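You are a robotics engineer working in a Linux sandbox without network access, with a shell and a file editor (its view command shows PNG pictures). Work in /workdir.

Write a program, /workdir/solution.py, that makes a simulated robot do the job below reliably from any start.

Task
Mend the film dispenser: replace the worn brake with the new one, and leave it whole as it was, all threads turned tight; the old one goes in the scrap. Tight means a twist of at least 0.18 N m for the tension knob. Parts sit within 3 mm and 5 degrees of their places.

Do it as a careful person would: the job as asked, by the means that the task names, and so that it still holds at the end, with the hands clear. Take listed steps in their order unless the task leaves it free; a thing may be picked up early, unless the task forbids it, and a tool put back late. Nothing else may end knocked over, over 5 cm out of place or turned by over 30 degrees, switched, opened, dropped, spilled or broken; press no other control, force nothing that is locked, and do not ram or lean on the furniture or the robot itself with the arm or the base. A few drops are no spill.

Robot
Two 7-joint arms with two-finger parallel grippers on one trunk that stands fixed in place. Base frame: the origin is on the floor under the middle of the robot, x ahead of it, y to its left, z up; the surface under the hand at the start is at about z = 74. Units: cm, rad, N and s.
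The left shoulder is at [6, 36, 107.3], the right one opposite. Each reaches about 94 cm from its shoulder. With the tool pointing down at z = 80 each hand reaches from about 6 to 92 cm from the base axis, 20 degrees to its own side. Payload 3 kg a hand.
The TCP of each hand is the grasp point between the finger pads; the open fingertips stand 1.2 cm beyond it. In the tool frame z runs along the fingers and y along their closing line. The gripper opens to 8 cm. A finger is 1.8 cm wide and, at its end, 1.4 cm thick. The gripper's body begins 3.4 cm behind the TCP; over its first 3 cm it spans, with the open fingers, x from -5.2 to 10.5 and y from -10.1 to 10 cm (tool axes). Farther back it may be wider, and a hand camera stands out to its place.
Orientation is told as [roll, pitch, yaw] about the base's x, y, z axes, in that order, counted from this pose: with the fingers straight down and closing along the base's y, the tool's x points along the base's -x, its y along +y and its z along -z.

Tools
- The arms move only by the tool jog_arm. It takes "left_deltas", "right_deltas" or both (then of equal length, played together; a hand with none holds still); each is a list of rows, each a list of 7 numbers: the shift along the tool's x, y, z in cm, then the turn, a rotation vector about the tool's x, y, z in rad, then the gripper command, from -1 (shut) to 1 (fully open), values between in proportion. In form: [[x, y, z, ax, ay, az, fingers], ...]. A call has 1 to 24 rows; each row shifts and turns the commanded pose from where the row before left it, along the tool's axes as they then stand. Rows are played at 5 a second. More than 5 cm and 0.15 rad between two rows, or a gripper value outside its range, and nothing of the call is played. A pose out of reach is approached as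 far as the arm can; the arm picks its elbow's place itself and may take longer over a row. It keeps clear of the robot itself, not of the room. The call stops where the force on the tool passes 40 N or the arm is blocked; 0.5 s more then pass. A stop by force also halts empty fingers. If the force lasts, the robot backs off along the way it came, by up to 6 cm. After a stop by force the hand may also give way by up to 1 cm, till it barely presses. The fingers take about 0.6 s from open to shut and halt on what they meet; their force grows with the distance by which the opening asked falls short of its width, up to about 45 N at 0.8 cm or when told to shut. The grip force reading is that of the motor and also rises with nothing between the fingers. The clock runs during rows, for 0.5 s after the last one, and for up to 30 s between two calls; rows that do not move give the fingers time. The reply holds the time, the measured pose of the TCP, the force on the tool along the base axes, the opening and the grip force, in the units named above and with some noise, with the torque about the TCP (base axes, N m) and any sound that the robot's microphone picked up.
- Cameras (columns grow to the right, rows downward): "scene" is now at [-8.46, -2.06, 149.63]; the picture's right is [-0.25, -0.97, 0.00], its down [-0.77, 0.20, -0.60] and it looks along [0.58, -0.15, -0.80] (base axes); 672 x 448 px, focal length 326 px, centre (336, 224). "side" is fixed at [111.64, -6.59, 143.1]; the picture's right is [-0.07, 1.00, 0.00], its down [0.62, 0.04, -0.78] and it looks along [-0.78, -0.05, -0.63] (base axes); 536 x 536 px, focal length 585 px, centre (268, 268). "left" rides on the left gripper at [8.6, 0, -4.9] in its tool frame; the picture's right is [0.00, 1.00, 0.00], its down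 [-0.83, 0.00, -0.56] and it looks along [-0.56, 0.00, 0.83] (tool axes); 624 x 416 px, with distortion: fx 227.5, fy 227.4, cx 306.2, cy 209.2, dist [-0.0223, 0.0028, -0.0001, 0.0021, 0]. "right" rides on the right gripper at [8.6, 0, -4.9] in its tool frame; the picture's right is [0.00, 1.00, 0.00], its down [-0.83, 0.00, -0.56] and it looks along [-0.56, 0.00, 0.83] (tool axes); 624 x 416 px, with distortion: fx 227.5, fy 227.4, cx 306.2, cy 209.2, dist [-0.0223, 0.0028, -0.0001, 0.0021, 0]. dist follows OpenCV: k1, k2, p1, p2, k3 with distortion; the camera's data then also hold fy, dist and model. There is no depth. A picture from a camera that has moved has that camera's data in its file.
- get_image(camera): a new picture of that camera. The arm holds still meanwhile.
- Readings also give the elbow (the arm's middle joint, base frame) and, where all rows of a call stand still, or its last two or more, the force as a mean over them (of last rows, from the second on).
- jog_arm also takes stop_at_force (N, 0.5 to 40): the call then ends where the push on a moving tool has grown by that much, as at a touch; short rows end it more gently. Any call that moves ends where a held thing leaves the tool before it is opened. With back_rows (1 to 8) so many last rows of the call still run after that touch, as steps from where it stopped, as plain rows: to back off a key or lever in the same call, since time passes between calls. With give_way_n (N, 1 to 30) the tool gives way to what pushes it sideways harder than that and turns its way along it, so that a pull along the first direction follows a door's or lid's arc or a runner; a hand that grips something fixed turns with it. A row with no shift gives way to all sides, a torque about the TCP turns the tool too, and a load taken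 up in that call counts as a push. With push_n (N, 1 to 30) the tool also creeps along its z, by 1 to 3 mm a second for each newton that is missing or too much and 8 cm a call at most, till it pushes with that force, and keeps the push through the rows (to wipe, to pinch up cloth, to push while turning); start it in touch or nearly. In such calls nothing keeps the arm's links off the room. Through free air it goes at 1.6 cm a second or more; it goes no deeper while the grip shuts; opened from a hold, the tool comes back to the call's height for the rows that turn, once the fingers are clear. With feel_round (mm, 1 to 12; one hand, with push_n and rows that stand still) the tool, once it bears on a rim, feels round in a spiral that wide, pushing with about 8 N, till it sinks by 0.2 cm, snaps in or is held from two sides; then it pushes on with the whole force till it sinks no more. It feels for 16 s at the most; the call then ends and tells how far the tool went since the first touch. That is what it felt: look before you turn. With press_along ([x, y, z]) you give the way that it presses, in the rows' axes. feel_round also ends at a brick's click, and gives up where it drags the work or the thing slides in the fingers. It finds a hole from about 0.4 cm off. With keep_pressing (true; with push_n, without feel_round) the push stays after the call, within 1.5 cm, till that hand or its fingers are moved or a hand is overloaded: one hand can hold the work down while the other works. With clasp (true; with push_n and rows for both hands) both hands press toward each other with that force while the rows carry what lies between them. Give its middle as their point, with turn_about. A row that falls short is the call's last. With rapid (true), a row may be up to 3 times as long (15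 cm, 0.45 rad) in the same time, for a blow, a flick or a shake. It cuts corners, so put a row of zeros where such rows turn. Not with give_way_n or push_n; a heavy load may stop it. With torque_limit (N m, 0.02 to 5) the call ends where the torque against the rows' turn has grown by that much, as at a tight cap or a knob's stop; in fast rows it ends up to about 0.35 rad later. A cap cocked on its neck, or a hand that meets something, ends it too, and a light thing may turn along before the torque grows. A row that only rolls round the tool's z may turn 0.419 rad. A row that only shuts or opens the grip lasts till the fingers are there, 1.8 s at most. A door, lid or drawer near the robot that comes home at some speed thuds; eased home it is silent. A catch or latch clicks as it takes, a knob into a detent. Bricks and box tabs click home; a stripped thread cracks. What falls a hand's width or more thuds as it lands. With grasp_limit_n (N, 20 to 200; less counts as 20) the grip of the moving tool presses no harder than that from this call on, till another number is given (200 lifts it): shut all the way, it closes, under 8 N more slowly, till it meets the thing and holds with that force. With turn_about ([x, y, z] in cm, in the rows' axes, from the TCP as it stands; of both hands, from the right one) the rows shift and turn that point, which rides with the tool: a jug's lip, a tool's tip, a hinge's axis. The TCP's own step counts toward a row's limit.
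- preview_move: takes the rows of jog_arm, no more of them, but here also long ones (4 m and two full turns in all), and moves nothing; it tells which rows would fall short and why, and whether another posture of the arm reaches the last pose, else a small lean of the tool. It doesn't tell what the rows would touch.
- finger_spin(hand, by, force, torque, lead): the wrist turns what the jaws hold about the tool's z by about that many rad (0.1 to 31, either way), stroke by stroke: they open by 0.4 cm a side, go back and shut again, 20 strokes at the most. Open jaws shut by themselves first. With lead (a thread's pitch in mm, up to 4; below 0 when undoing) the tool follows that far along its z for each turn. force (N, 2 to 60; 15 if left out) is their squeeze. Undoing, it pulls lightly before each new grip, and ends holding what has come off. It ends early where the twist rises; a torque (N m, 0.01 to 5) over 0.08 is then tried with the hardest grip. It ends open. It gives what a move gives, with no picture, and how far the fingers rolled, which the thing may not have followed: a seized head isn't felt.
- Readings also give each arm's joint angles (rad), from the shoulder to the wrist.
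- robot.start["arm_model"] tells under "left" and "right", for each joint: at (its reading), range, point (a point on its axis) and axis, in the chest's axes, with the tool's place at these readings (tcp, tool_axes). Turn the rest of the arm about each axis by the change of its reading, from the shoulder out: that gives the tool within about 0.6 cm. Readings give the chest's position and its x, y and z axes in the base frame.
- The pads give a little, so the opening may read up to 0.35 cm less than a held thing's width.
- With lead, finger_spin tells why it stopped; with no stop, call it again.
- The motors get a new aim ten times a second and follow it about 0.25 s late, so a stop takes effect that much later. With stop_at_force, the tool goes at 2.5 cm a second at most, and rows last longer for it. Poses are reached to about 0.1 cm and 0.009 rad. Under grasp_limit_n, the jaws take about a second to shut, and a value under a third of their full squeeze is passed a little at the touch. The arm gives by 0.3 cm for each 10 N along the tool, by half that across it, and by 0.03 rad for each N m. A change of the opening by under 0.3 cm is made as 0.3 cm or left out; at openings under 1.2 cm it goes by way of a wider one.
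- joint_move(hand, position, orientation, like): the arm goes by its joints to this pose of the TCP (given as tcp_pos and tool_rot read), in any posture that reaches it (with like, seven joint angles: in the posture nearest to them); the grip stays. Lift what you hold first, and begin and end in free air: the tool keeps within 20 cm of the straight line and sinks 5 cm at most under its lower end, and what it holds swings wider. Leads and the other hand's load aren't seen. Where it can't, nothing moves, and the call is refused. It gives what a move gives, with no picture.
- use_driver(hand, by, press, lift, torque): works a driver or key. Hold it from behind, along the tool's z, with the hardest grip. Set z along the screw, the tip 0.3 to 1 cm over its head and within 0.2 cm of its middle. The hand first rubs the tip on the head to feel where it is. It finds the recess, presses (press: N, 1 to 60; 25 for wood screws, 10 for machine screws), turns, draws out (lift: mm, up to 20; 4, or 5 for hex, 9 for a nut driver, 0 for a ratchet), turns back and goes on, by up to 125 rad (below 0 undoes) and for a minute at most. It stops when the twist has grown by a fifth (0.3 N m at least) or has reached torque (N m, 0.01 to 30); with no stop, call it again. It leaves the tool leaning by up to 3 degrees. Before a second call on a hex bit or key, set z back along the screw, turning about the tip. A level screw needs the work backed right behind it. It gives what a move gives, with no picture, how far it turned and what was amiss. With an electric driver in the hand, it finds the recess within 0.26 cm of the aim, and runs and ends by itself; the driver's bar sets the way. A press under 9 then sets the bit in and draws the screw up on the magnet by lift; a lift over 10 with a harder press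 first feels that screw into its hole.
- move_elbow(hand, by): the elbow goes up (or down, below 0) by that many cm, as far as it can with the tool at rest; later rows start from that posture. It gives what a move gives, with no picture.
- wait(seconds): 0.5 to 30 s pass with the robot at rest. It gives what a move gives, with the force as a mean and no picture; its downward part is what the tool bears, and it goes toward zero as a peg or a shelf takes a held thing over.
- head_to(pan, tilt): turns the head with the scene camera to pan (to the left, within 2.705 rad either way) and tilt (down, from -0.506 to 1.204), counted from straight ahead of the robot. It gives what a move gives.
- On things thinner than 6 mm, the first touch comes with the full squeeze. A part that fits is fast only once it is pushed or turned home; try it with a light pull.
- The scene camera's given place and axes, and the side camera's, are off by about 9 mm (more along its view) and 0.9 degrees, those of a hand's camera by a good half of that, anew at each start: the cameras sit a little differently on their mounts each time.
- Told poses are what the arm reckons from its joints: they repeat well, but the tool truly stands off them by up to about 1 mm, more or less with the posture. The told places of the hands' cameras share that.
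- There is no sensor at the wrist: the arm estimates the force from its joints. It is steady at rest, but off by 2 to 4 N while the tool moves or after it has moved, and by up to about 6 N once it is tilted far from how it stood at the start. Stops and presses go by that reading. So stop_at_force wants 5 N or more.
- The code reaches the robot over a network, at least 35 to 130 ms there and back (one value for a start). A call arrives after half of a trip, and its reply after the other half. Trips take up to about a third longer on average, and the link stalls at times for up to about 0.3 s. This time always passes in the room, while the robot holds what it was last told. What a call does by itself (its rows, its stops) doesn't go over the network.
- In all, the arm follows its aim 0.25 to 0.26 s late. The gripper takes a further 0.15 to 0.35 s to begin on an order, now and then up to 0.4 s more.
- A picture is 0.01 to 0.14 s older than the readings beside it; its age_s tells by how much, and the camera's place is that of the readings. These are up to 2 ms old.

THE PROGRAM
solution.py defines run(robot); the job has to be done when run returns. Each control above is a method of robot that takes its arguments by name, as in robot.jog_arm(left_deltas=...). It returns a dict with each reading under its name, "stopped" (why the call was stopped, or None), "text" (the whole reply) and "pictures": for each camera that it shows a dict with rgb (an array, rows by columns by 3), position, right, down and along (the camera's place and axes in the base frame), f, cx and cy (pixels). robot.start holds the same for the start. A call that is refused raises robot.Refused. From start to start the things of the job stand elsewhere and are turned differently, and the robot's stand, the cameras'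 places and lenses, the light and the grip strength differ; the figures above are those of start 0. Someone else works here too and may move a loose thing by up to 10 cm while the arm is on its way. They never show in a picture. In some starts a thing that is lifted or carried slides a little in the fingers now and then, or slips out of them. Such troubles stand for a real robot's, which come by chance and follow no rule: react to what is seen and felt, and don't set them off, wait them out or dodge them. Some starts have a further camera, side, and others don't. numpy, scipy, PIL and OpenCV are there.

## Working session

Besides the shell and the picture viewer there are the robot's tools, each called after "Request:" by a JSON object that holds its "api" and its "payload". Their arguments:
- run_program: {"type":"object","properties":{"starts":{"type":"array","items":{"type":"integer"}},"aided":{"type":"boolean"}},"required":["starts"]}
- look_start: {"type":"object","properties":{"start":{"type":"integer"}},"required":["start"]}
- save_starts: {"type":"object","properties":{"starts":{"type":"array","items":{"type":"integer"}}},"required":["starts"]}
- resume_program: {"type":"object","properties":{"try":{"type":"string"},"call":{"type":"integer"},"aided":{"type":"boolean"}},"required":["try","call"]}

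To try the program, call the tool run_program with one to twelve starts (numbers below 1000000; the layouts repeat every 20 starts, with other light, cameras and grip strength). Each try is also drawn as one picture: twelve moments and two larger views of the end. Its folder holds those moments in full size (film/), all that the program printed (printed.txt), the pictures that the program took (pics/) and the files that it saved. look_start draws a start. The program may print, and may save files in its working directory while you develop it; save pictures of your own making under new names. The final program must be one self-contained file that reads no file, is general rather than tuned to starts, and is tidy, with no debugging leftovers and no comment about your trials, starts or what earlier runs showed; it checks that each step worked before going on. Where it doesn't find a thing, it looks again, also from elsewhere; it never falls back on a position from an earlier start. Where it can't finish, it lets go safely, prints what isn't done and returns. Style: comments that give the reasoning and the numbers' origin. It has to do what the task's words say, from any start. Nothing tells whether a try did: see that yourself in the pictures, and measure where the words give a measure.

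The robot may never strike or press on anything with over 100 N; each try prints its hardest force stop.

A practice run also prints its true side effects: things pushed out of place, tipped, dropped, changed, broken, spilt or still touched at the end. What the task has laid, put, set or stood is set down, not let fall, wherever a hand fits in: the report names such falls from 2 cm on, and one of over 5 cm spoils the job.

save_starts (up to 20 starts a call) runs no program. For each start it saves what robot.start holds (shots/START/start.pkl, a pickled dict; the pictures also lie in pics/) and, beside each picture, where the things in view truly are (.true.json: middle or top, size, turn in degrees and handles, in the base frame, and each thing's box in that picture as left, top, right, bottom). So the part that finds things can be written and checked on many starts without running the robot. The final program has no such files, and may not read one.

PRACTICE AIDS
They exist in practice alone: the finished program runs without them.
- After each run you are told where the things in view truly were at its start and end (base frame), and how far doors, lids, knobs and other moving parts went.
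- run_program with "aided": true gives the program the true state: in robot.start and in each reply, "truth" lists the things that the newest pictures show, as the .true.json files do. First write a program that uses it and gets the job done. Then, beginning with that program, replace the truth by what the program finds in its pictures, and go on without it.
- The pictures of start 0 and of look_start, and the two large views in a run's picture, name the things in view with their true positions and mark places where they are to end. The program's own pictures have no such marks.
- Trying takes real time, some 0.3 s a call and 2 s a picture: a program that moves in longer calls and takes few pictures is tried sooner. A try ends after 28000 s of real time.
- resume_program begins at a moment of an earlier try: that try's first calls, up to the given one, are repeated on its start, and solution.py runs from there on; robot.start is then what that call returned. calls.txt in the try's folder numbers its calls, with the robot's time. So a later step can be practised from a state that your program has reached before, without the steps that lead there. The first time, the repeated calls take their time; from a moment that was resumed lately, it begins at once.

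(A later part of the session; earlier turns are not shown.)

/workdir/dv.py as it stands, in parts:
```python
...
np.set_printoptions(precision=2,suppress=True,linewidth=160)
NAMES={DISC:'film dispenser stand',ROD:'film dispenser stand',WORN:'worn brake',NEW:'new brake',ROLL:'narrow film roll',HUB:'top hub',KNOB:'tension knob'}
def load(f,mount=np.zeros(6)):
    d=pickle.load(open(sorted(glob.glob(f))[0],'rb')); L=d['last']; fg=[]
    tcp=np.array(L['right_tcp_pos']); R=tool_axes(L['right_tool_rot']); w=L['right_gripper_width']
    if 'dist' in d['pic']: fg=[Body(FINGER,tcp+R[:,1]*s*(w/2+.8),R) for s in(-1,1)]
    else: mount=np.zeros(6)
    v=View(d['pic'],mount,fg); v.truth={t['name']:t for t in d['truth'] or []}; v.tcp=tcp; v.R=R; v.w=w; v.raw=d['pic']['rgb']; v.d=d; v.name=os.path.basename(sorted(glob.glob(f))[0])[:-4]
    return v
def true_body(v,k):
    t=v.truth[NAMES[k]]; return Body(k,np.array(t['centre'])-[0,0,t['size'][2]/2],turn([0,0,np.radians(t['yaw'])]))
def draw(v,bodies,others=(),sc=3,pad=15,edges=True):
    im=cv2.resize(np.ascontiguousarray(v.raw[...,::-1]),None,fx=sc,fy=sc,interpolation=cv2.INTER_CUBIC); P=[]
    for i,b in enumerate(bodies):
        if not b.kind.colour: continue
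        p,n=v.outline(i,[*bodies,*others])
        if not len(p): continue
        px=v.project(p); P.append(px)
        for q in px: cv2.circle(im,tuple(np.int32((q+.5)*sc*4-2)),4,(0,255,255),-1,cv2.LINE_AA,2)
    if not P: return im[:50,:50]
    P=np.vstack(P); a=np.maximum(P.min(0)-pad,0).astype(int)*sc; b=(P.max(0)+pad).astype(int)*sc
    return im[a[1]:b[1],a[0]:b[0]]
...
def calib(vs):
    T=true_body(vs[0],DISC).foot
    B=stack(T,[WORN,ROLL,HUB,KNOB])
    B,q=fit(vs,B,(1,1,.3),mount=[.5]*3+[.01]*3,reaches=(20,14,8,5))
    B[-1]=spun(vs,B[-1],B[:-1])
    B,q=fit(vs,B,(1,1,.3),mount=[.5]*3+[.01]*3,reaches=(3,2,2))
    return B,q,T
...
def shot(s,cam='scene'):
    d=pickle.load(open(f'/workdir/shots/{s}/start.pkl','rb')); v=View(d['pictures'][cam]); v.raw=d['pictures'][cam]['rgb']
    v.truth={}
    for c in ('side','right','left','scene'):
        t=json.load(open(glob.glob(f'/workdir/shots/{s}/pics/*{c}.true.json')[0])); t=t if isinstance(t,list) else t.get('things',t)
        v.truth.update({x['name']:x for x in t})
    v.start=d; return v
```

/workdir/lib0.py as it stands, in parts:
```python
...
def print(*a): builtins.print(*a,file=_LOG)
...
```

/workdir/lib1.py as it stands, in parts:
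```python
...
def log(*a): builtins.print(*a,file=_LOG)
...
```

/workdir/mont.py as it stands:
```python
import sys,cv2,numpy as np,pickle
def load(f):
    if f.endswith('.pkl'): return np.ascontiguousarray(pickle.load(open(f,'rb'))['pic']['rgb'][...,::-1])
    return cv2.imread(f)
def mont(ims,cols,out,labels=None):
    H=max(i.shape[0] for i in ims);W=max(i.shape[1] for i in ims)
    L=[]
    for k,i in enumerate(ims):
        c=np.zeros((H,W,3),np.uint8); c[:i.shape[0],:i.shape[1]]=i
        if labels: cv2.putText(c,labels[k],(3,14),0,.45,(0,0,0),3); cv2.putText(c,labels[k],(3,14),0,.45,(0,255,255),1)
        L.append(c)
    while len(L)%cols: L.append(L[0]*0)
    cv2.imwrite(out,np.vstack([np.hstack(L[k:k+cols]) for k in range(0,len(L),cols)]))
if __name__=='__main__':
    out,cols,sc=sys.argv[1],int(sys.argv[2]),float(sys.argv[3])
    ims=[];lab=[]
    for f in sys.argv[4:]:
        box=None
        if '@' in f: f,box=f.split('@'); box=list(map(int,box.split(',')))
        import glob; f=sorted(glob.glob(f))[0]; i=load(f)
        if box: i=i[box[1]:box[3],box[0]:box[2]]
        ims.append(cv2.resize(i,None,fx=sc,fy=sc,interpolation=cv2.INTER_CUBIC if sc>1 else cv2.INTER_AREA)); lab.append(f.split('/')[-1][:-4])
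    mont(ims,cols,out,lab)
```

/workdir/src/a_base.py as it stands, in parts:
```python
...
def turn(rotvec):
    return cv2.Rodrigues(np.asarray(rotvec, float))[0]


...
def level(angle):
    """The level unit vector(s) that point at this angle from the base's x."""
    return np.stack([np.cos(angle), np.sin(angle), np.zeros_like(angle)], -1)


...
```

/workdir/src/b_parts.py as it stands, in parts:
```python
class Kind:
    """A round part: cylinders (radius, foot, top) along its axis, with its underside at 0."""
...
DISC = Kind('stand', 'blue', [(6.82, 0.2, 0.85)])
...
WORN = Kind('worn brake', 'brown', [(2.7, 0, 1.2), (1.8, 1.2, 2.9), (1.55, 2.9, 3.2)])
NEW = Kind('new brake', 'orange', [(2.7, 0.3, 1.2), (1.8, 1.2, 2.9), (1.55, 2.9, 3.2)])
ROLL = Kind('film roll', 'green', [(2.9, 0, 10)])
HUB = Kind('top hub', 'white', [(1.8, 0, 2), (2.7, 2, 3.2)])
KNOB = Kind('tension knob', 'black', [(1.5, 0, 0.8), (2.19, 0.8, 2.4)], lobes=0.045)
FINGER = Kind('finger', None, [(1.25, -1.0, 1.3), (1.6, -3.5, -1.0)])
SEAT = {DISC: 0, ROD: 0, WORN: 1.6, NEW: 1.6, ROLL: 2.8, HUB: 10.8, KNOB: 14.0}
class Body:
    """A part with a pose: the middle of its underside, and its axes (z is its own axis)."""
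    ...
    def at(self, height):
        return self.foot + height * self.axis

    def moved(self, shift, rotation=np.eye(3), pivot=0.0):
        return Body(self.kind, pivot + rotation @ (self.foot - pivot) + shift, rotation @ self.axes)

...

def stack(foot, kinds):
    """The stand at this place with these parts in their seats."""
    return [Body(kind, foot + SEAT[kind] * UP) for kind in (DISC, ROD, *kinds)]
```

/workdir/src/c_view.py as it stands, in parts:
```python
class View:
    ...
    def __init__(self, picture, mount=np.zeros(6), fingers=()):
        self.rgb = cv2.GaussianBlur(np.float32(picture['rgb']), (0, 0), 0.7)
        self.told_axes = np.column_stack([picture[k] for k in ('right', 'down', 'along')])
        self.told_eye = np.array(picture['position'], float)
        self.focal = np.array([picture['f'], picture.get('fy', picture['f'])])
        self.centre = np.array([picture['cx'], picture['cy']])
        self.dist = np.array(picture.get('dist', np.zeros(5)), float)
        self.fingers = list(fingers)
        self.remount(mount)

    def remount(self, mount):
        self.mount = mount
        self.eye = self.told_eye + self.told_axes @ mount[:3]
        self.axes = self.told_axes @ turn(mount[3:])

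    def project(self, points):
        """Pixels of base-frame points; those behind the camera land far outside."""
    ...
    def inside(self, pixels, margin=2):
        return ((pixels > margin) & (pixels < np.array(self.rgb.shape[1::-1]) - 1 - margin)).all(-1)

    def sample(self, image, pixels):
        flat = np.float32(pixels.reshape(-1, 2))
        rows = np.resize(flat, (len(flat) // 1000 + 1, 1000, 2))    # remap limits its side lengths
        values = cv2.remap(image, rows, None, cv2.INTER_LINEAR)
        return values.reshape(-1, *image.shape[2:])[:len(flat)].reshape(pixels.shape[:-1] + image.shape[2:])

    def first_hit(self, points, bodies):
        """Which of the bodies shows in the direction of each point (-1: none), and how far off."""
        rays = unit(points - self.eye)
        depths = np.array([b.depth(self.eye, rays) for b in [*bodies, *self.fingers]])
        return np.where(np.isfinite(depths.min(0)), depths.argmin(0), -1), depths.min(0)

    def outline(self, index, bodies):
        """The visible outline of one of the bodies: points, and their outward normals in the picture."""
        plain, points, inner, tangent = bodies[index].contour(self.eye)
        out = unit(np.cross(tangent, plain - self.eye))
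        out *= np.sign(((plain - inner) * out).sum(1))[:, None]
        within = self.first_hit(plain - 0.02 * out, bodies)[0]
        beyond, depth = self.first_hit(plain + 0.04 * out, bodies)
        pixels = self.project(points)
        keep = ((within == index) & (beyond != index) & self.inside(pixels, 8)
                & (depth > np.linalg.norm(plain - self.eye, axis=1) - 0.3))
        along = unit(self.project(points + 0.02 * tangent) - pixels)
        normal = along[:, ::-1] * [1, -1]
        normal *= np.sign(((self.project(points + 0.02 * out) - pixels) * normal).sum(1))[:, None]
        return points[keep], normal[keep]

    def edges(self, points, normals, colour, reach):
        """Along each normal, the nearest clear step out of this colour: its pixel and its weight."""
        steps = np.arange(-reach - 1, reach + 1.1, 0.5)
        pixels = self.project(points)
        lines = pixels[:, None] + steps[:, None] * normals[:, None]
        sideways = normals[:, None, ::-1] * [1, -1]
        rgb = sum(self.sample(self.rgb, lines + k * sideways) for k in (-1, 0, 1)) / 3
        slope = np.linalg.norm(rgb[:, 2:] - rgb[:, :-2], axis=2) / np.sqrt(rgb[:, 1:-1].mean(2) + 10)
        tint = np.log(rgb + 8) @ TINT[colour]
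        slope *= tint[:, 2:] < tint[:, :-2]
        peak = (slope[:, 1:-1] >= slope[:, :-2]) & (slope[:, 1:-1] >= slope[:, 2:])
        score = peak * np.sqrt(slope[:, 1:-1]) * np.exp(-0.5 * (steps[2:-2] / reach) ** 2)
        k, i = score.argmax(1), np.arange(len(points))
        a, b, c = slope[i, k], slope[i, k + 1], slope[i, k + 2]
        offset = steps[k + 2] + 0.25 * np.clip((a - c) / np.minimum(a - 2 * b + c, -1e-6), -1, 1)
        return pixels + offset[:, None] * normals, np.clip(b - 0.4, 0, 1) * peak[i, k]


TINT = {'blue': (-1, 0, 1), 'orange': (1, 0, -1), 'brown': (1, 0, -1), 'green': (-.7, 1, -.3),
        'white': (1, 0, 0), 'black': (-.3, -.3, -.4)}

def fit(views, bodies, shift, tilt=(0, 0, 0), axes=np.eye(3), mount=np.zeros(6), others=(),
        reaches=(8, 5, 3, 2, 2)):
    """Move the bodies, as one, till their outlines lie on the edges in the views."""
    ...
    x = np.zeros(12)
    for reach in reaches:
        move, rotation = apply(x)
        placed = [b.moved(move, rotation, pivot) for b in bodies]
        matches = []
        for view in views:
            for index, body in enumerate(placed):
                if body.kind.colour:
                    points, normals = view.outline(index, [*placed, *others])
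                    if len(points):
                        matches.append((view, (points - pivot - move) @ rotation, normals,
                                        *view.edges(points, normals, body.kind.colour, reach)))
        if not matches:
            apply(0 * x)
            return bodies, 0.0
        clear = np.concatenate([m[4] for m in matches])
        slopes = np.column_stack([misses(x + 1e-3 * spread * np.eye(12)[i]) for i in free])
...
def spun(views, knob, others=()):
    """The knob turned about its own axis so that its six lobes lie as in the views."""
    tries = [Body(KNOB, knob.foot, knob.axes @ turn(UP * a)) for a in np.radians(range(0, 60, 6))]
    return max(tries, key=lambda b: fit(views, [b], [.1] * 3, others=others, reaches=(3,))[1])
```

```bash
cd /workdir; python3 - <<'E'
s=open('src/b_parts.py').read()
s=s.replace("return Body(self.kind, pivot + rotation","return type(self)(self.kind, pivot + rotation")
s=s.replace("FINGER = Kind","TRAY = Kind('scrap tray', 'grey', [(7.5, 0, 2.8)])\nFINGER = Kind")
s=s.replace('''def stack(''','''class Tray(Body):
    """The scrap tray: an open box of 10 x 13 cm with rounded corners, which the outline skips."""
    half = np.array([5.0, 6.5])

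    def depth(self, eye, rays):
        o, d = (eye - self.foot) @ self.axes, rays @ self.axes
        walls = (np.array([[*-self.half, 0], [*self.half, self.kind.height]])[:, None] - o) / (d + 1e-12)
        near, far = walls.min(0).max(1), walls.max(0).min(1)
        return np.where((near < far) & (near > 0), near, np.inf)

    def contour(self, eye):
        out = level(np.repeat(np.arange(4) * np.pi / 2, 24))
        tangent = np.cross(UP, out)
        along, top = np.tile(np.linspace(-0.8, 0.8, 12), 8)[:, None], np.arange(96)[:, None] // 12 % 2
        points = (out + along * tangent) * [*self.half, 0] + top * self.kind.height * UP
        inner = points - 0.1 * out + (0.1 - 0.2 * top) * UP
        place = lambda p: p @ self.axes.T + self.foot
        return place(points), place(points), place(inner), tangent @ self.axes.T


def stack(''')
open('src/b_parts.py','w').write(s)
s=open('src/c_view.py').read()
s=s.replace("""        self.fingers = list(fingers)
""","""        self.fingers = list(fingers)
        logs = np.log(self.rgb + 8)
        self.light = logs.mean(2)
        self.chroma = logs[..., ::2] - logs[..., 1:2]
        self.chroma -= np.median(self.chroma[::4, ::4].reshape(-1, 2), 0)
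        self.likeness = {}
""")
s=s.replace("return points[keep], normal[keep]","return points[keep], normal[keep], out[keep]")
s=s.replace("points, normals = view.outline(index","points, normals, _ = view.outline(index")
s=s.replace("'black': (-.3, -.3, -.4)}","'black': (-.3, -.3, -.4), 'grey': (-.3, -.3, -.4)}\nCHROMA = {'blue': (-.26, .32), 'green': (-.36, -.17), 'orange': (.58, -.58), 'brown': (.3, -.17)}\nDARKER = {'black': 0.5, 'grey': 0.3, 'white': -0.2}")
s=s.replace('''    def edges(''','''    def like(self, body):
        """For each pixel, from 0 to 1: how much it looks like the stuff of this body."""
        colour = body.kind.colour
        if colour not in self.likeness:
            if colour in CHROMA:
                c = np.float32(CHROMA[colour])
                along, across = self.chroma @ c / (c @ c), self.chroma @ (c[::-1] * [1, -1]) / (c @ c)
                like = np.clip((along - 0.25) / 0.25, 0, 1) * np.clip(3 - 5 * abs(across) / np.maximum(along, .1), 0, 1)
            else:
                sign = np.sign(DARKER[colour])
                size = int(4 * body.kind.radius * self.focal[0] / np.linalg.norm(body.foot - self.eye))
                darker = cv2.morphologyEx(np.float32(sign * self.light), cv2.MORPH_BLACKHAT, np.ones((size, size)))
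                like = (np.clip(darker / abs(DARKER[colour]) * 1.7 - 0.7, 0, 1)
                        * np.clip(3 - np.linalg.norm(self.chroma, axis=2) / 0.07, 0, 1))
            self.likeness[colour] = np.float32(like)
        return self.likeness[colour]

    def contrast(self, body, others=(), shifts=np.zeros((1, 3))):
        """For each shift of the body: its colour just inside its outline, less that just outside."""
        points, _, out = self.outline(0, [body, *others])
        if len(points) < 20:
            return np.zeros(len(shifts))
        gap = max(0.45, 2.5 * np.linalg.norm(body.foot - self.eye) / self.focal[0])
        inner, outer = (self.sample(self.like(body), self.project(points + k * gap * out + shifts[:, None]))
                        for k in (-1, 1))
        return (inner - outer).mean(1)

    def edges(''')
s+='''
def search(view, poses, radius, others=(), count=3):
    """The places within radius where a part, in one of these poses, stands out best."""
    fine = np.arange(-2.75, 3, 0.5)
    fine = np.stack(np.meshgrid(fine, fine, [0]), -1).reshape(-1, 3)
    coarse = 6.0 * np.arange(-round(radius / 6), round(radius / 6) + 1)
    found = []
    for tile in np.stack(np.meshgrid(coarse, coarse, [0]), -1).reshape(-1, 3):
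        middle = poses[0].at(poses[0].kind.height / 2) + tile
        if np.linalg.norm(tile) < radius + 3 and view.sample(view.like(poses[0]), view.project(middle + 1.5 * fine)).mean() > 0.03:
            for pose in poses:
                scores = view.contrast(pose.moved(tile), others, fine)
                found.append((scores.max(), pose.moved(tile + fine[scores.argmax()])))
    found.sort(key=lambda f: -f[0])
    best = []
    for score, body in found:
        if score > 0.25 and len(best) < count and all(np.linalg.norm(body.foot - b.foot) > 3 or body.axis @ b.axis < 0.5 for b in best):
            best.append(body)
    return best


def locate(view, poses, radius, others=(), tilt=(0, 0, 0), slack=0.05):
    """The best fitting part near these poses, with its score (0 to 1), or (None, 0)."""
    results = [(None, 0.0)]
    for body in search(view, poses, radius, others):
        scale = view.focal[0] / np.linalg.norm(body.foot - view.eye)    # pixels for each cm
        reaches = np.maximum(np.array([0.6, 0.4, 0.2, 0.1]) * scale, 2).round()
        (body,), quality = fit([view], [body], (1, 1, slack), tilt, others=others, reaches=reaches)
        if body.kind is KNOB:
            (body,), quality = fit([view], [spun([view], body, others)], (1, 1, slack), tilt, others=others, reaches=reaches[2:])
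        results.append((body, quality * view.contrast(body, others)[0]))
    locate.last = results
    return max(results, key=lambda r: r[1])

'''
open('src/c_view.py','w').write(s)
s=open('dv.py').read()
s=s.replace("p,n=v.outline","p,n,_=v.outline").replace("B=stack(T,[WORN,ROLL,HUB,KNOB])","B=stack(T,[ROLL,HUB,KNOB])")
open('dv.py','w').write(s)
E
cat > t.py <<'E'
from dv import *
for s in range(20):
    v=shot(s); t=time.time()
    T=true_body(v,DISC).foot
    out=[]
    def rep(name,TT):
        rs=sorted([r for r in locate.last if r[0]],key=lambda r:-r[1])
        out.append(name+' '+' '.join('%.2f(%.1f)'%(q,np.linalg.norm(b.foot-TT)) for b,q in rs))
    d,q=locate(v,[Body(DISC,[55,-5,74])],45); rep('disc',T)
    S=stack(d.foot,[ROLL,HUB,KNOB]); out.append('roll %.2f'%v.contrast(S[2],S[:2]+S[3:])[0])
    n,q=locate(v,[Body(NEW,d.foot)],35,S); rep('| new',true_body(v,NEW).foot)
    n,q=locate(v,[Tray(TRAY,d.foot,turn(UP*a)) for a in np.radians(range(0,180,15))],30,S,tilt=(0,0,.1)); rep('| tray',np.array(v.truth['scrap']['top']))
    print(s,*out,'t %.1f'%(time.time()-t))
E
python3 t.py
```

```text
0 disc 0.78(0.5) 0.25(39.3) 0.12(60.5) roll 0.74 | new 0.98(0.5) 0.40(15.4) 0.33(15.3) | tray 0.35(0.6) 0.33(3.4) 0.19(22.9) t 1.6
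1 disc 0.72(1.5) 0.23(42.9) 0.21(43.1) roll 0.66 | new 0.93(2.0) 0.29(32.8) 0.28(35.0) | tray 0.24(2.6) 0.17(15.6) 0.09(6.4) t 1.7
2 disc 0.75(1.8) 0.32(25.7) 0.07(49.6) roll 0.77 | new 0.96(1.9) 0.36(22.6) 0.34(22.1) | tray 0.26(25.6) 0.23(48.3) 0.03(51.2) t 1.6
3 disc 0.75(1.6) 0.38(40.3) 0.12(68.9) roll 0.75 | new 0.85(1.8) 0.45(32.7) 0.12(34.6) | tray 0.23(48.6) 0.16(3.7) 0.00(32.9) t 1.6
4 disc 0.75(1.3) 0.24(33.3) 0.18(36.0) roll 0.82 | new 0.95(1.3) 0.38(19.8) 0.21(50.9) | tray 0.50(1.5) 0.30(3.8) 0.15(21.6) t 1.5
5 disc 0.77(0.9) 0.36(44.2) 0.23(42.9) roll 0.65 | new 0.78(1.0) 0.39(18.9) 0.38(16.2) | tray 0.26(1.3) 0.22(7.4) 0.15(44.7) t 1.5
6 disc 0.66(1.4) 0.30(22.4) 0.29(22.8) roll 0.76 | new 0.93(1.8) 0.32(11.4) 0.20(54.3) | tray 0.35(1.3) 0.29(7.8) 0.17(8.7) t 1.5
7 disc 0.78(0.5) 0.33(42.0) 0.10(56.2) roll 0.70 | new 0.91(0.6) 0.29(29.9) 0.14(46.9) | tray 0.31(4.1) 0.31(2.6) 0.20(47.4) t 1.6
8 disc 0.73(1.4) 0.14(29.9) 0.13(31.1) roll 0.80 | new 0.85(1.9) 0.55(20.8) 0.19(48.3) | tray 0.33(2.1) 0.28(49.3) 0.12(18.7) t 1.4
9 disc 0.76(1.3) 0.35(30.6) 0.34(31.8) roll 0.79 | new 0.87(1.1) 0.40(16.1) 0.25(45.6) | tray 0.37(1.6) 0.29(2.2) 0.28(46.2) t 1.5
10 disc 0.74(2.0) 0.28(26.8) 0.11(46.7) roll 0.80 | new 0.97(2.0) 0.39(13.8) 0.35(16.5) | tray 0.35(2.5) 0.22(1.5) 0.15(33.5) t 1.5
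11 disc 0.74(2.8) 0.37(22.6) 0.31(22.4) roll 0.81 | new 0.78(3.5) 0.38(19.3) 0.16(23.5) | tray 0.48(3.2) 0.34(5.7) 0.22(22.6) t 1.2
12 disc 0.70(0.9) 0.23(30.8) 0.10(28.2) roll 0.81 | new 0.92(0.5) 0.39(16.4) 0.38(17.7) | tray 0.35(1.9) 0.26(2.4) 0.21(38.1) t 1.4
13 disc 0.77(1.1) 0.38(34.3) 0.10(57.7) roll 0.72 | new 0.96(1.3) 0.38(8.0) 0.17(11.1) | tray 0.30(1.9) 0.30(1.2) 0.18(13.7) t 1.6
14 disc 0.79(2.4) 0.28(43.2) 0.21(41.8) roll 0.78 | new 0.81(2.3) 0.45(13.9) 0.37(12.1) | tray 0.51(2.7) 0.32(2.1) 0.15(25.5) t 1.7
15 disc 0.76(0.4) 0.38(28.3) 0.10(22.4) roll 0.80 | new 0.80(0.9) 0.42(17.9) 0.13(22.4) | tray 0.46(0.4) 0.28(4.0) 0.13(48.1) t 1.5
16 disc 0.80(1.9) 0.32(41.4) 0.18(42.5) roll 0.69 | new 0.97(2.3) 0.35(20.7) 0.20(51.3) | tray 0.18(26.1) 0.18(42.0) 0.09(17.6) t 1.4
17 disc 0.73(1.2) 0.38(25.9) 0.11(44.9) roll 0.78 | new 0.97(1.3) 0.39(15.6) 0.21(50.6) | tray 0.43(1.2) 0.18(48.8) 0.16(50.4) t 1.5
18 disc 0.76(0.8) 0.27(35.9) 0.23(34.7) roll 0.77 | new 0.98(0.6) 0.35(19.4) 0.15(40.3) | tray 0.33(1.3) 0.18(54.3) 0.10(25.0) t 1.7
19 disc 0.78(1.3) 0.18(49.2) 0.17(48.7) roll 0.71 | new 0.96(1.5) 0.37(9.4) 0.36(11.4) | tray 0.43(2.0) 0.08(43.7) 0.05(22.3) t 1.7
```

```bash
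cd /workdir; cat > t.py <<'E'
from dv import *
ims=[]
for v in [shot(2),shot(3),shot(16),load('runs/012_start16/p05*'),load('runs/012_start5/p02*'),load('runs/012_start1/p01*')]:
    t=v.truth['scrap']; b=Tray(TRAY,[*t['top'][:2],74],turn(UP*np.radians(t['yaw'])))
    c=v.project(b.foot).astype(int); r=int(14*v.focal[0]/np.linalg.norm(b.foot-v.eye))
    cut=lambda im:cv2.resize(cv2.getRectSubPix(im,(2*r,2*r),tuple(map(float,c))),(260,260),interpolation=cv2.INTER_CUBIC)
    g=lambda a:cv2.cvtColor(np.uint8(np.clip(a*255,0,255)),cv2.COLOR_GRAY2BGR)
    ims.append(np.vstack([cut(np.ascontiguousarray(v.raw[...,::-1])),cut(g(v.like(b))),cut(g(.5+(v.chroma[...,1]-v.chroma[...,0])*3))]))
mont(ims,6,'v/a.png')
E
python3 t.py
```

```text
(no output)
```

View /workdir/v/a.png

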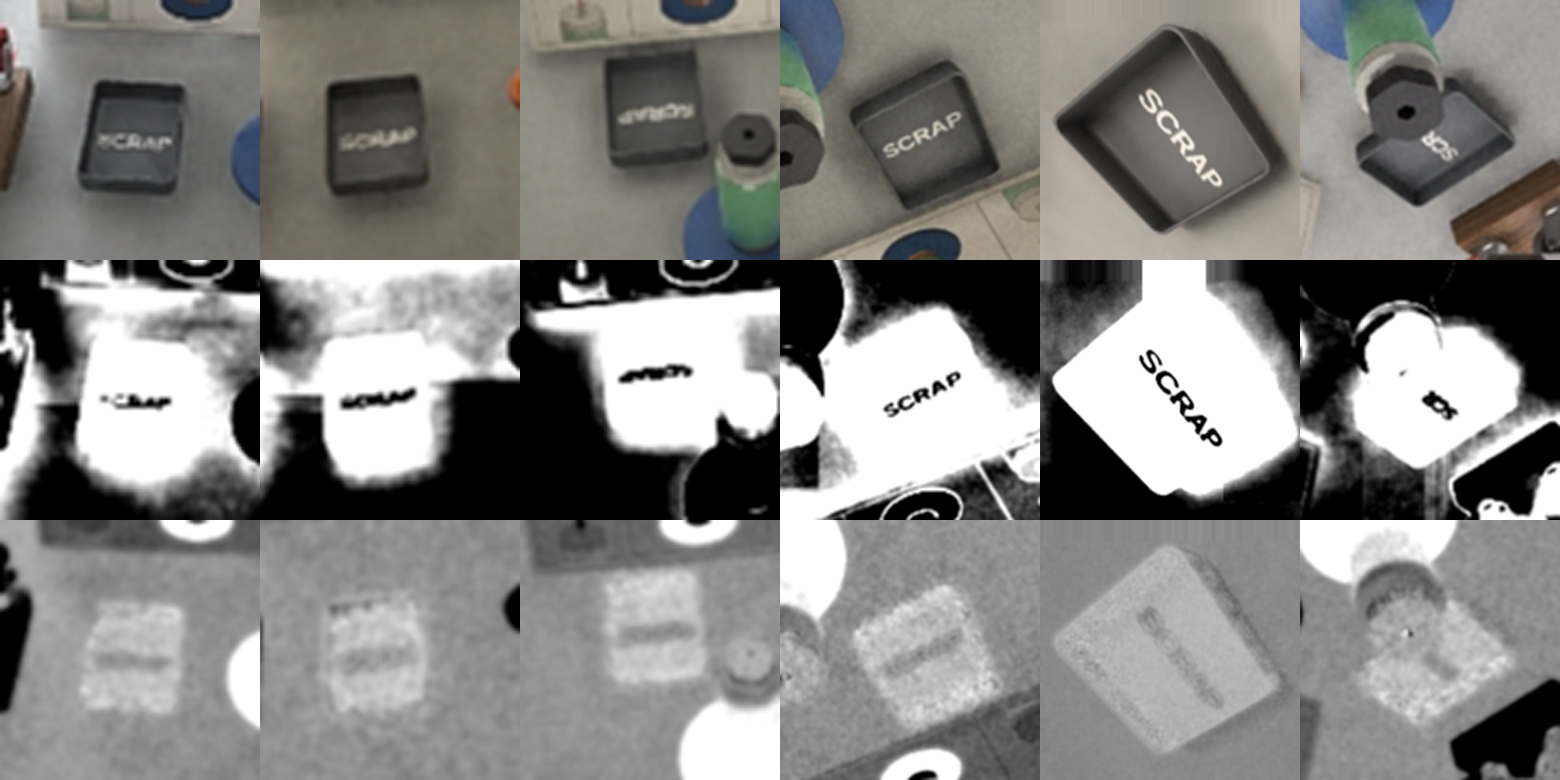

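```bash
cd /workdir; python3 - <<'E'
s=open('src/c_view.py').read()
a=s.index("    def like(self"); b=s.index("    def contrast(")
s=s[:a]+'''    def like(self, colour):
        """Two maps: one that steps up by about 1 into this colour, one that rules other colours out."""
        if colour not in self.likeness:
            if colour in CHROMA:
                c = np.array(CHROMA[colour])
                along, across = self.chroma @ c / (c @ c), self.chroma @ (c[::-1] * [1, -1]) / (c @ c)
                like = np.clip(4 * along - 1, 0, 1) * np.clip(3 - 5 * abs(across) / np.maximum(along, .1), 0, 1)
                maps = like, np.ones_like(like)
            else:
                maps = -self.light / DARKER[colour], np.clip(3.5 - np.linalg.norm(self.chroma, axis=2) / 0.06, 0, 1)
            self.likeness[colour] = np.float32(np.dstack(maps))
        return self.likeness[colour]

'''+s[b:]
s=s.replace("self.sample(self.like(body), self","self.sample(self.like(body.kind.colour), self")
s=s.replace("return (inner - outer).mean(1)","seen = self.inside(self.project(points + gap * out + shifts[:, None]))\n        return (np.clip(inner - outer, -1, 1)[..., 0] * inner[..., 1] * seen).mean(1)")
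s=s.replace("""        middle = poses[0].at(poses[0].kind.height / 2) + tile
        if np.linalg.norm(tile) < radius + 3 and view.sample(view.like(poses[0]), view.project(middle + 1.5 * fine)).mean() > 0.03:
""","""        kind = poses[0].kind
        around = view.project(poses[0].at(kind.height / 2) + tile + fine * (1 + kind.radius / 3))
        if np.linalg.norm(tile) < radius + 3 and view.sample(view.like(kind.colour), around)[:, 0].std() > 0.1:
""")
s=s.replace("DARKER = {'black': 0.5, 'grey': 0.3, 'white': -0.2}","DARKER = {'black': 0.4, 'grey': 0.35, 'white': -0.2}")
open('src/c_view.py','w').write(s)
E
cat > t.py <<'E'
from dv import *
def rep(TT):
    rs=sorted([r for r in locate.last if r[0]],key=lambda r:-r[1])
    return ' '.join('%.2f(%.1f)'%(q,np.linalg.norm((b.foot-TT)[:2])) for b,q in rs)
TR=lambda p:[Tray(TRAY,p,turn(UP*a)) for a in np.radians(range(0,180,15))]
for s in range(20):
    v=shot(s); t=time.time()
    d,q=locate(v,[Body(DISC,[55,-5,74])],45)
    S=stack(d.foot,[ROLL,HUB,KNOB])
    n,q=locate(v,TR(d.foot),30,S,tilt=(0,0,.1))
    print(s,rep(np.array(v.truth['scrap']['top'])),'t %.1f'%(time.time()-t),end=' | ' if s%2==0 else '\n')
for s in (1,5,8,12,16):
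    vs=[load(f) for f in sorted(glob.glob(f'runs/012_start{s}/p*_cal.pkl'))]
    B,q,T=calib(vs); tt=[v.truth['scrap'] for v in vs if 'scrap' in v.truth][0]; nb=[true_body(v,NEW) for v in vs if 'new brake' in v.truth][0]
    o=[];o2=[]
    for v in vs:
        n,q=locate(v,TR(np.array([*tt['top'][:2],74])+[2,1,0]),12,B,tilt=(0,0,.1)); o.append(rep(np.array(tt['top']))[:19])
        n,q=locate(v,[Body(NEW,nb.foot+[2,1,0])],12,B); o2.append(rep(nb.foot)[:19])
    print(s,*o,sep=' | '); print('  new',*o2,sep=' | ')
E
python3 t.py
```

```text
0 0.63(0.4) 0.24(49.7) 0.10(18.6) t 2.5 | 1 0.61(2.1) 0.26(48.3) 0.13(10.7) t 2.6
2 0.71(1.4) 0.40(6.0) 0.19(9.8) t 2.6 | 3 0.71(1.6) 0.34(48.2) 0.25(48.6) t 2.5
4 0.89(1.4) 0.16(12.4) 0.08(46.2) t 2.5 | 5 0.80(0.7) 0.38(39.6) 0.23(8.9) t 2.6
6 0.59(1.0) 0.30(7.8) 0.23(11.4) t 2.6 | 7 0.66(0.8) 0.18(17.2) 0.18(9.3) t 2.6
8 0.78(1.4) 0.34(49.2) 0.25(11.4) t 2.4 | 9 0.84(1.3) 0.19(12.3) 0.12(2.2) t 2.5
10 0.83(2.0) 0.28(48.4) 0.13(12.5) t 2.6 | 11 0.73(3.1) 0.38(5.7) 0.22(12.6) t 2.5
12 0.86(0.5) 0.36(38.6) 0.12(28.5) t 2.5 | 13 0.65(0.5) 0.40(48.4) 0.17(11.4) t 2.6
14 0.90(2.6) 0.22(45.5) 0.15(2.7) t 2.6 | 15 0.78(0.1) 0.39(49.8) 0.26(11.1) t 2.5
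16 0.79(2.3) 0.37(7.3) 0.09(7.9) t 2.6 | 17 0.74(1.1) 0.14(45.2) 0.11(10.3) t 2.5
18 0.80(0.9) 0.26(50.2) 0.11(10.9) t 2.6 | 19 0.79(1.4) 0.30(48.1) 0.09(12.1) t 2.5
1 | 0.72(0.3) 0.27(3.0) | 0.62(0.4) 0.20(6.3) | 0.00(1.7) 0.00(3.3) | 0.37(1.3) 0.00(8.1) | 0.62(0.4) 0.16(7.5) | 0.62(0.7) 0.26(11.5
  new | 0.98(0.0) | 0.93(0.0) |  |  | 0.97(0.0) | 0.20(0.9)
5 | 0.58(0.4) 0.07(8.0) | 0.43(0.7) 0.12(12.9 |  | 0.00(2.5) | 0.62(0.2) 0.22(8.3) | 0.41(1.4) 0.12(6.8)
  new | 0.95(0.2) |  | 0.95(0.2) 0.14(14.2 | 0.94(0.3) 0.11(13.7 | 0.97(0.2) 0.23(14.5 | 
8 | 0.56(0.3) 0.42(12.0 | 0.66(0.6) 0.23(10.2 | 0.69(0.7) 0.35(2.9) | 0.81(0.6) 0.20(10.3 | 0.58(0.1) 0.25(10.2 | 0.40(0.2) 0.22(7.6)
  new | 0.98(0.4) | 0.92(0.5) | 0.89(0.4) | 0.92(0.5) | 0.97(0.5) | 0.87(0.5)
12 | 0.67(0.4) 0.12(7.5) | 0.72(0.5) 0.36(7.6) | 0.56(0.3) 0.14(8.8) | 0.70(0.3) 0.39(9.3) | 0.69(0.4) 0.14(3.7) | 0.60(0.1) 0.11(7.5)
  new | 0.95(0.1) | 0.94(0.1) | 0.97(0.2) | 0.94(0.1) | 0.97(0.1) | 0.97(0.1)
16 | 0.44(1.5) 0.42(8.8) | 0.54(0.6) 0.25(7.4) |  | 0.00(1.9) 0.00(3.1) | 0.47(0.3) 0.20(9.2) | 0.60(1.0) 0.00(5.1)
  new | 0.95(0.2) |  |  | 0.90(0.2) | 0.95(0.3) | 
```

```bash
cd /workdir; cat > src/d_map.py <<'E'

class Ground:
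    """How high things may stand on the table round the dispenser, in cells of 1 cm."""
    LEVELS = np.array([0, 1, 2, 3, 4, 5, 6, 8, 10, 12, 15, 18, 22, 26, 30], float)
    SPAN = 55

    def __init__(self, middle):
        steps = np.arange(-self.SPAN, self.SPAN + 1.0)
        self.middle = middle
        self.cells = middle + np.stack(np.meshgrid(steps, steps, [0], indexing='ij'), -1)[:, :, 0]
        self.height = np.full(self.cells.shape[:2], self.LEVELS[-1])
        self.votes = np.zeros(self.cells.shape[:2])

    def bare_pixels(self, view, bodies):
        """The pixels that show the table's top: smooth, of its grey, and joined to the stand's surroundings."""
        ring = self.middle + np.array([9, 12, 15])[:, None, None] * level(np.linspace(0, 2 * np.pi, 60))
        ring = ring.reshape(-1, 3)
        ring = view.project(ring[view.first_hit(ring, bodies)[0] < 0])
        ring = ring[view.inside(ring)]
        chroma, light = cv2.GaussianBlur(view.chroma, (0, 0), 1.5), cv2.GaussianBlur(view.light, (0, 0), 0.8)
        if len(ring) < 30:
            return np.zeros(light.shape, np.uint8)
        grey, bright = np.median(view.sample(chroma, ring), 0), np.median(view.sample(light, ring))
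        slope = np.hypot(*np.gradient(light))
        plain = ((np.linalg.norm(chroma - grey, axis=2) < 0.04) & (slope < 0.035)
                 & (light > bright - 0.45) & (light < bright + 0.35))
        plain = cv2.morphologyEx(np.uint8(plain), cv2.MORPH_OPEN, np.ones((3, 3)))
        labels = cv2.connectedComponents(plain, connectivity=4)[1]
        hits = np.bincount(labels[tuple(np.int32(ring[:, ::-1].T))], minlength=labels.max() + 1)
        hits[0] = 0
        return cv2.morphologyEx(np.uint8(hits[labels] >= 4), cv2.MORPH_CLOSE, np.ones((3, 3)))

    def carve(self, view, bodies):
        """A ray that reaches the bare table has met nothing on its way."""
        bare = np.float32(self.bare_pixels(view, bodies))
        free = view.sample(bare, view.project(self.cells + self.LEVELS[:, None, None, None] * UP)) > 0.9
        self.height = np.minimum(self.height, np.where(free, self.LEVELS[:, None, None], np.inf).min(0))
        self.votes += free[0]

E
cat > t.py <<'E'
from dv import *
ims=[];maps=[]
for s in (1,5,12,16):
    vs=[load(f) for f in sorted(glob.glob(f'runs/012_start{s}/p*_cal.pkl'))]
    B,q,T=calib(vs); sc=load(f'runs/012_start{s}/p00*')
    d,q=locate(sc,[Body(DISC,B[0].foot)],6); sc.remount(np.r_[sc.told_axes.T@(B[0].foot-d.foot),0,0,0])
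    G=Ground(B[0].foot)
    for k,v in enumerate([sc]+vs):
        G.carve(v,B)
        if k in(0,1,5):
            im=v.raw[...,::-1].copy(); m=G.bare_pixels(v,B)>0; im[m,1]=im[m,1]*.6; ims.append(cv2.resize(im,(468,312),interpolation=cv2.INTER_AREA))
    m=cv2.applyColorMap(np.uint8(np.sqrt(G.height/30)*255)[::-1,::-1],cv2.COLORMAP_TURBO); ims.append(cv2.resize(m,None,fx=3,fy=3,interpolation=cv2.INTER_NEAREST))
mont(ims,4,'v/a.png')
E
python3 t.py
```

```text
(no output)
```

View /workdir/v/a.png

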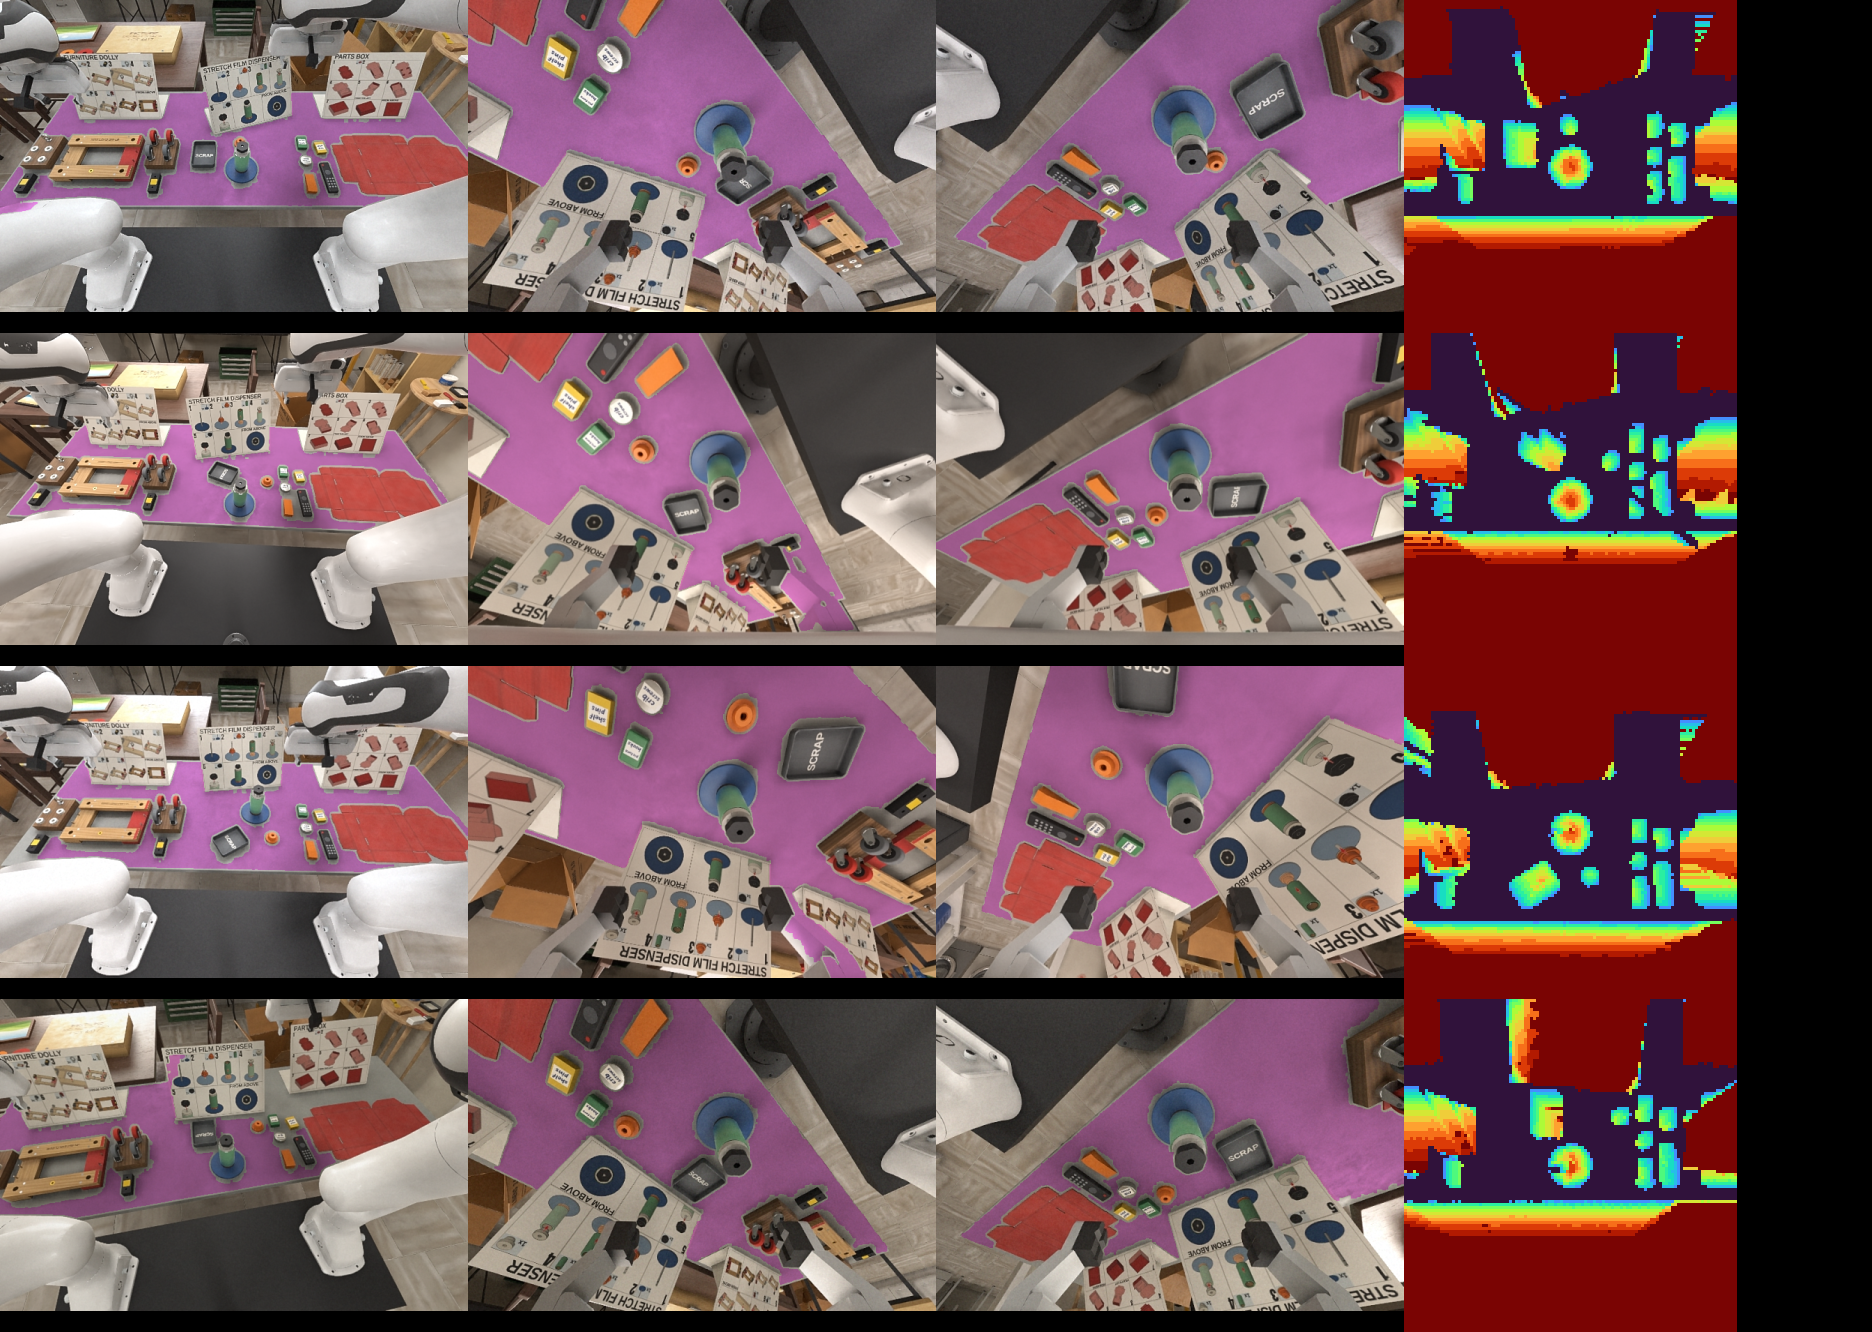

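```bash
cd /workdir; python3 kin_t.py | head -13; python3 - <<'E'
from dv import *
for s in range(20):
    v=shot(s); T=v.truth; L=T.get('dispenser leaflet',{})
    print(s,'D',T['film dispenser stand']['centre'][:2],'N',T['new brake']['centre'][:2],'T',T['scrap']['top'][:2],int(T['scrap']['yaw']),'L',L.get('centre',[0,0])[:2],L.get('yaw'),'Rt',v.start['right_tcp_pos'],'Lt',v.start['left_tcp_pos'])
E
grep -n "preview" -r runs/*/log.txt | head -3; grep -h "pre" runs/00[78]*/log.txt | cut -c1-400 | head -5
```

```text
right heading    -180  -150  -120   -90   -60   -30     0    30    60    90   120   150   180
(33, -26)        0.68  0.71  0.61  0.41  0.15     -     -     -     -  0.07  0.33  0.55  0.68
(34, -34)        0.69  0.64  0.49  0.26     -     -     -     -     -  0.19  0.43  0.61  0.69
(35, 0)          0.90  0.79  0.76  0.83  0.95  0.65  0.40     -     -  0.34  0.53  0.82  0.90
(44, -11)        0.86  0.80  0.83  0.93  0.76  0.47  0.32     -  0.30  0.42  0.68  0.98  0.86
(40, -18)        0.99  0.96  0.99  0.77  0.49  0.22  0.14     -  0.09  0.26  0.53  0.80  0.99
(56, -1)            -     -     -  0.51  0.78  0.94  0.61     -  0.41  0.88  0.84  0.61     -
(56, -20)        0.61  0.59  0.72  0.89  0.81  0.57  0.17  0.04  0.55  0.75  0.92  0.75  0.61
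(70, -1)            -     -     -     -  0.47  0.74  0.62     -  0.75  0.70  0.42     -     -
(76, -14)           -     -     -     -  0.59  0.78  0.31  0.15  0.78  0.63     -     -     -
(48, 13)            -     -     -     -  0.54  0.79  0.90  0.25  0.02  0.91  0.83  0.63     -
(73, 18)            -     -     -     -     -     -     -  0.20  0.40     -     -     -     -
(37, 2)          0.83  0.71  0.69  0.77  0.90  0.74  0.48  0.22     -  0.43  0.62  0.91  0.83
0 D [44.2, -11.5] N [33.1, -25.8] T [48.0, 2.8] 90 L [0, 0] None Rt [51.12, -36.3, 105.65] Lt [53.27, 11.87, 112.53]
1 D [40.8, -3.6] N [54.4, -3.3] T [48.0, 12.8] 90 L [0, 0] None Rt [53.53, -20.75, 114.55] Lt [61.76, 20.43, 107.38]
2 D [46.9, -4.3] N [34.1, -8.8] T [48.0, 12.8] 90 L [0, 0] None Rt [49.19, -22.48, 107.98] Lt [50.88, 19.95, 107.31]
3 D [38.2, -17.1] N [51.9, -9.1] T [48.0, 7.8] 90 L [79.5, 0.6] -91.0 Rt [44.36, -31.08, 111.04] Lt [57.52, 1.02, 112.29]
4 D [57.4, -6.8] N [56.7, -20.2] T [58.0, 7.8] 90 L [0, 0] None Rt [52.36, -25.85, 110.98] Lt [54.37, 17.21, 115.87]
5 D [34.9, 0.5] N [47.7, -12.7] T [52.0, 9.3] -22 L [75.4, 6.6] -78.0 Rt [55.62, -19.24, 112.58] Lt [56.49, 22.1, 108.46]
6 D [46.9, -1.4] N [40.0, -16.0] T [48.0, 17.8] 90 L [72.4, 8.3] -101.0 Rt [49.39, -22.26, 112.91] Lt [61.67, 25.46, 114.54]
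7 D [43.7, -2.4] N [58.0, -16.8] T [48.0, 12.8] 90 L [0, 0] None Rt [51.84, -27.0, 105.84] Lt [54.4, 14.69, 107.57]
8 D [70.5, -1.5] N [76.3, -14.2] T [73.0, 17.8] 90 L [0, 0] None Rt [54.89, -21.77, 115.55] Lt [64.76, 23.93, 111.29]
9 D [51.5, -2.9] N [34.6, -14.7] T [53.0, 12.8] 90 L [0, 0] None Rt [63.86, -28.18, 112.4] Lt [59.31, 24.65, 109.0]
10 D [53.2, -15.0] N [51.4, -30.1] T [53.0, 2.8] 90 L [0, 0] None Rt [50.1, -47.79, 107.6] Lt [48.54, 1.72, 111.31]
11 D [66.4, 0.2] N [64.9, -16.3] T [63.0, 17.8] 90 L [0, 0] None Rt [56.22, -20.9, 110.9] Lt [63.39, 25.66, 107.55]
12 D [53.6, -8.9] N [39.1, -15.5] T [36.8, 2.5] 32 L [79.5, -2.1] -83.0 Rt [47.75, -24.13, 108.53] Lt [61.22, 16.46, 105.5]
13 D [40.3, -0.5] N [38.4, -17.1] T [48.0, 17.8] 90 L [0, 0] None Rt [62.55, -20.57, 108.82] Lt [49.01, 20.88, 111.14]
14 D [44.4, -6.0] N [40.1, -22.4] T [48.0, 7.8] 90 L [75.7, -18.8] -86.0 Rt [60.89, -34.1, 111.77] Lt [66.17, 20.43, 112.28]
15 D [56.3, -1.0] N [54.2, -15.7] T [53.0, 17.8] 90 L [0, 0] None Rt [55.79, -25.22, 108.62] Lt [49.5, 23.95, 106.34]
16 D [36.1, -6.9] N [52.5, -23.6] T [52.8, 0.6] -92 L [0, 0] None Rt [54.64, -32.49, 115.72] Lt [40.6, 6.49, 108.22]
17 D [53.6, -11.2] N [45.6, -27.4] T [48.0, 7.8] 90 L [0, 0] None Rt [55.93, -39.63, 116.13] Lt [57.85, 12.12, 109.05]
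18 D [47.2, -11.8] N [34.5, -17.3] T [48.0, 7.8] 90 L [0, 0] None Rt [55.39, -37.18, 107.97] Lt [58.76, 12.72, 106.77]
19 D [37.9, -12.9] N [39.7, -31.1] T [48.0, 2.8] 90 L [0, 0] None Rt [44.11, -34.43, 109.6] Lt [51.44, 2.73, 114.8]
```

```bash
cd /workdir; df -h . | tail -1; ls runs/012_start16/pics | head -5; du -sh runs/012_start16/pics; cat runs/012_start16/printed.txt | head; grep -h "spin\|fin " runs/00[34]*/printed.txt runs/0{04,09,10}*/log.txt | cut -c1-420 | head -8; grep -h "fell\|short" runs/012_start8/log.txt | cut -c1-600
```

```text
/dev/vda        252G  1.7G   80G   3% /
000_left.json
000_left.png
000_right.json
000_right.png
000_scene.json
7.1M	runs/012_start16/pics
finger_spin right 45.9 [44.16, -11.54, 89.96] [0.0, -0.002, -2.834] F [1.7, -0.2, 1.5] T [0.05, 0.24, 0.07] w 6.7 0.0 None []
finger_spin right 82.3 [44.16, -11.54, 90.18] [0.0, -0.002, -2.831] F [2.6, 0.8, 0.2] T [0.02, 0.38, 0.14] w 6.66 0.0 None []
finger_spin right 118.2 [44.18, -11.53, 90.31] [0.004, 0.002, -2.836] F [2.0, 1.5, 0.3] T [-0.12, 0.26, 0.05] w 6.56 0.1 None []
finger_spin right 154.8 [44.1, -11.55, 90.47] [-0.012, 0.005, -2.841] F [1.9, 1.3, 0.5] T [-0.23, 0.17, -0.02] w 6.68 0.1 None []
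finger_spin right 219.3 [44.12, -11.54, 91.22] [-0.01, 0.007, -2.491] F [3.7, 1.4, -1.5] T [0.02, 0.39, 0.12] w 4.38 18.2 it has come off its thread and is still held
44 fin 334.2 44.04 -11.72 89.34 | 0.0 -0.002 1.536 F 2.6 1.1 1.9 Tz 0.22 w 6.64 0.1 fingers rolled: 8.203 strokes: 5 stopped: the twist at the wrist rose to the torque asked for knob 44.1 -11.7 89.2 y-18 t0 stand 44.1 -11.7 81.7 y55 t0
46 fin 348.6 44.06 -11.65 89.35 | 0.0 0.0 1.421 F 2.4 0.8 0.0 Tz 0.02 w 6.46 0.1 fingers rolled: 0.017 strokes: 2 stopped: the twist at the wrist rose to the torque asked for knob 44.0 -11.8 89.2 y-23 t0 stand 44.0 -11.8 81.7 y54 t0
14 jog 16.3 72.21 -7.28 98.19 | 0.012 0.538 -0.47 F 0.6 -1.6 -2.3 Tz 0.04 w 7.99 0.1 right hand out of reach, approached as far as the arm can: row 3 (row 3: the arm is stretched; short by 1.4 cm and 0.192 rad) brake 76.3 -14.2 75.6 y179 t0
```

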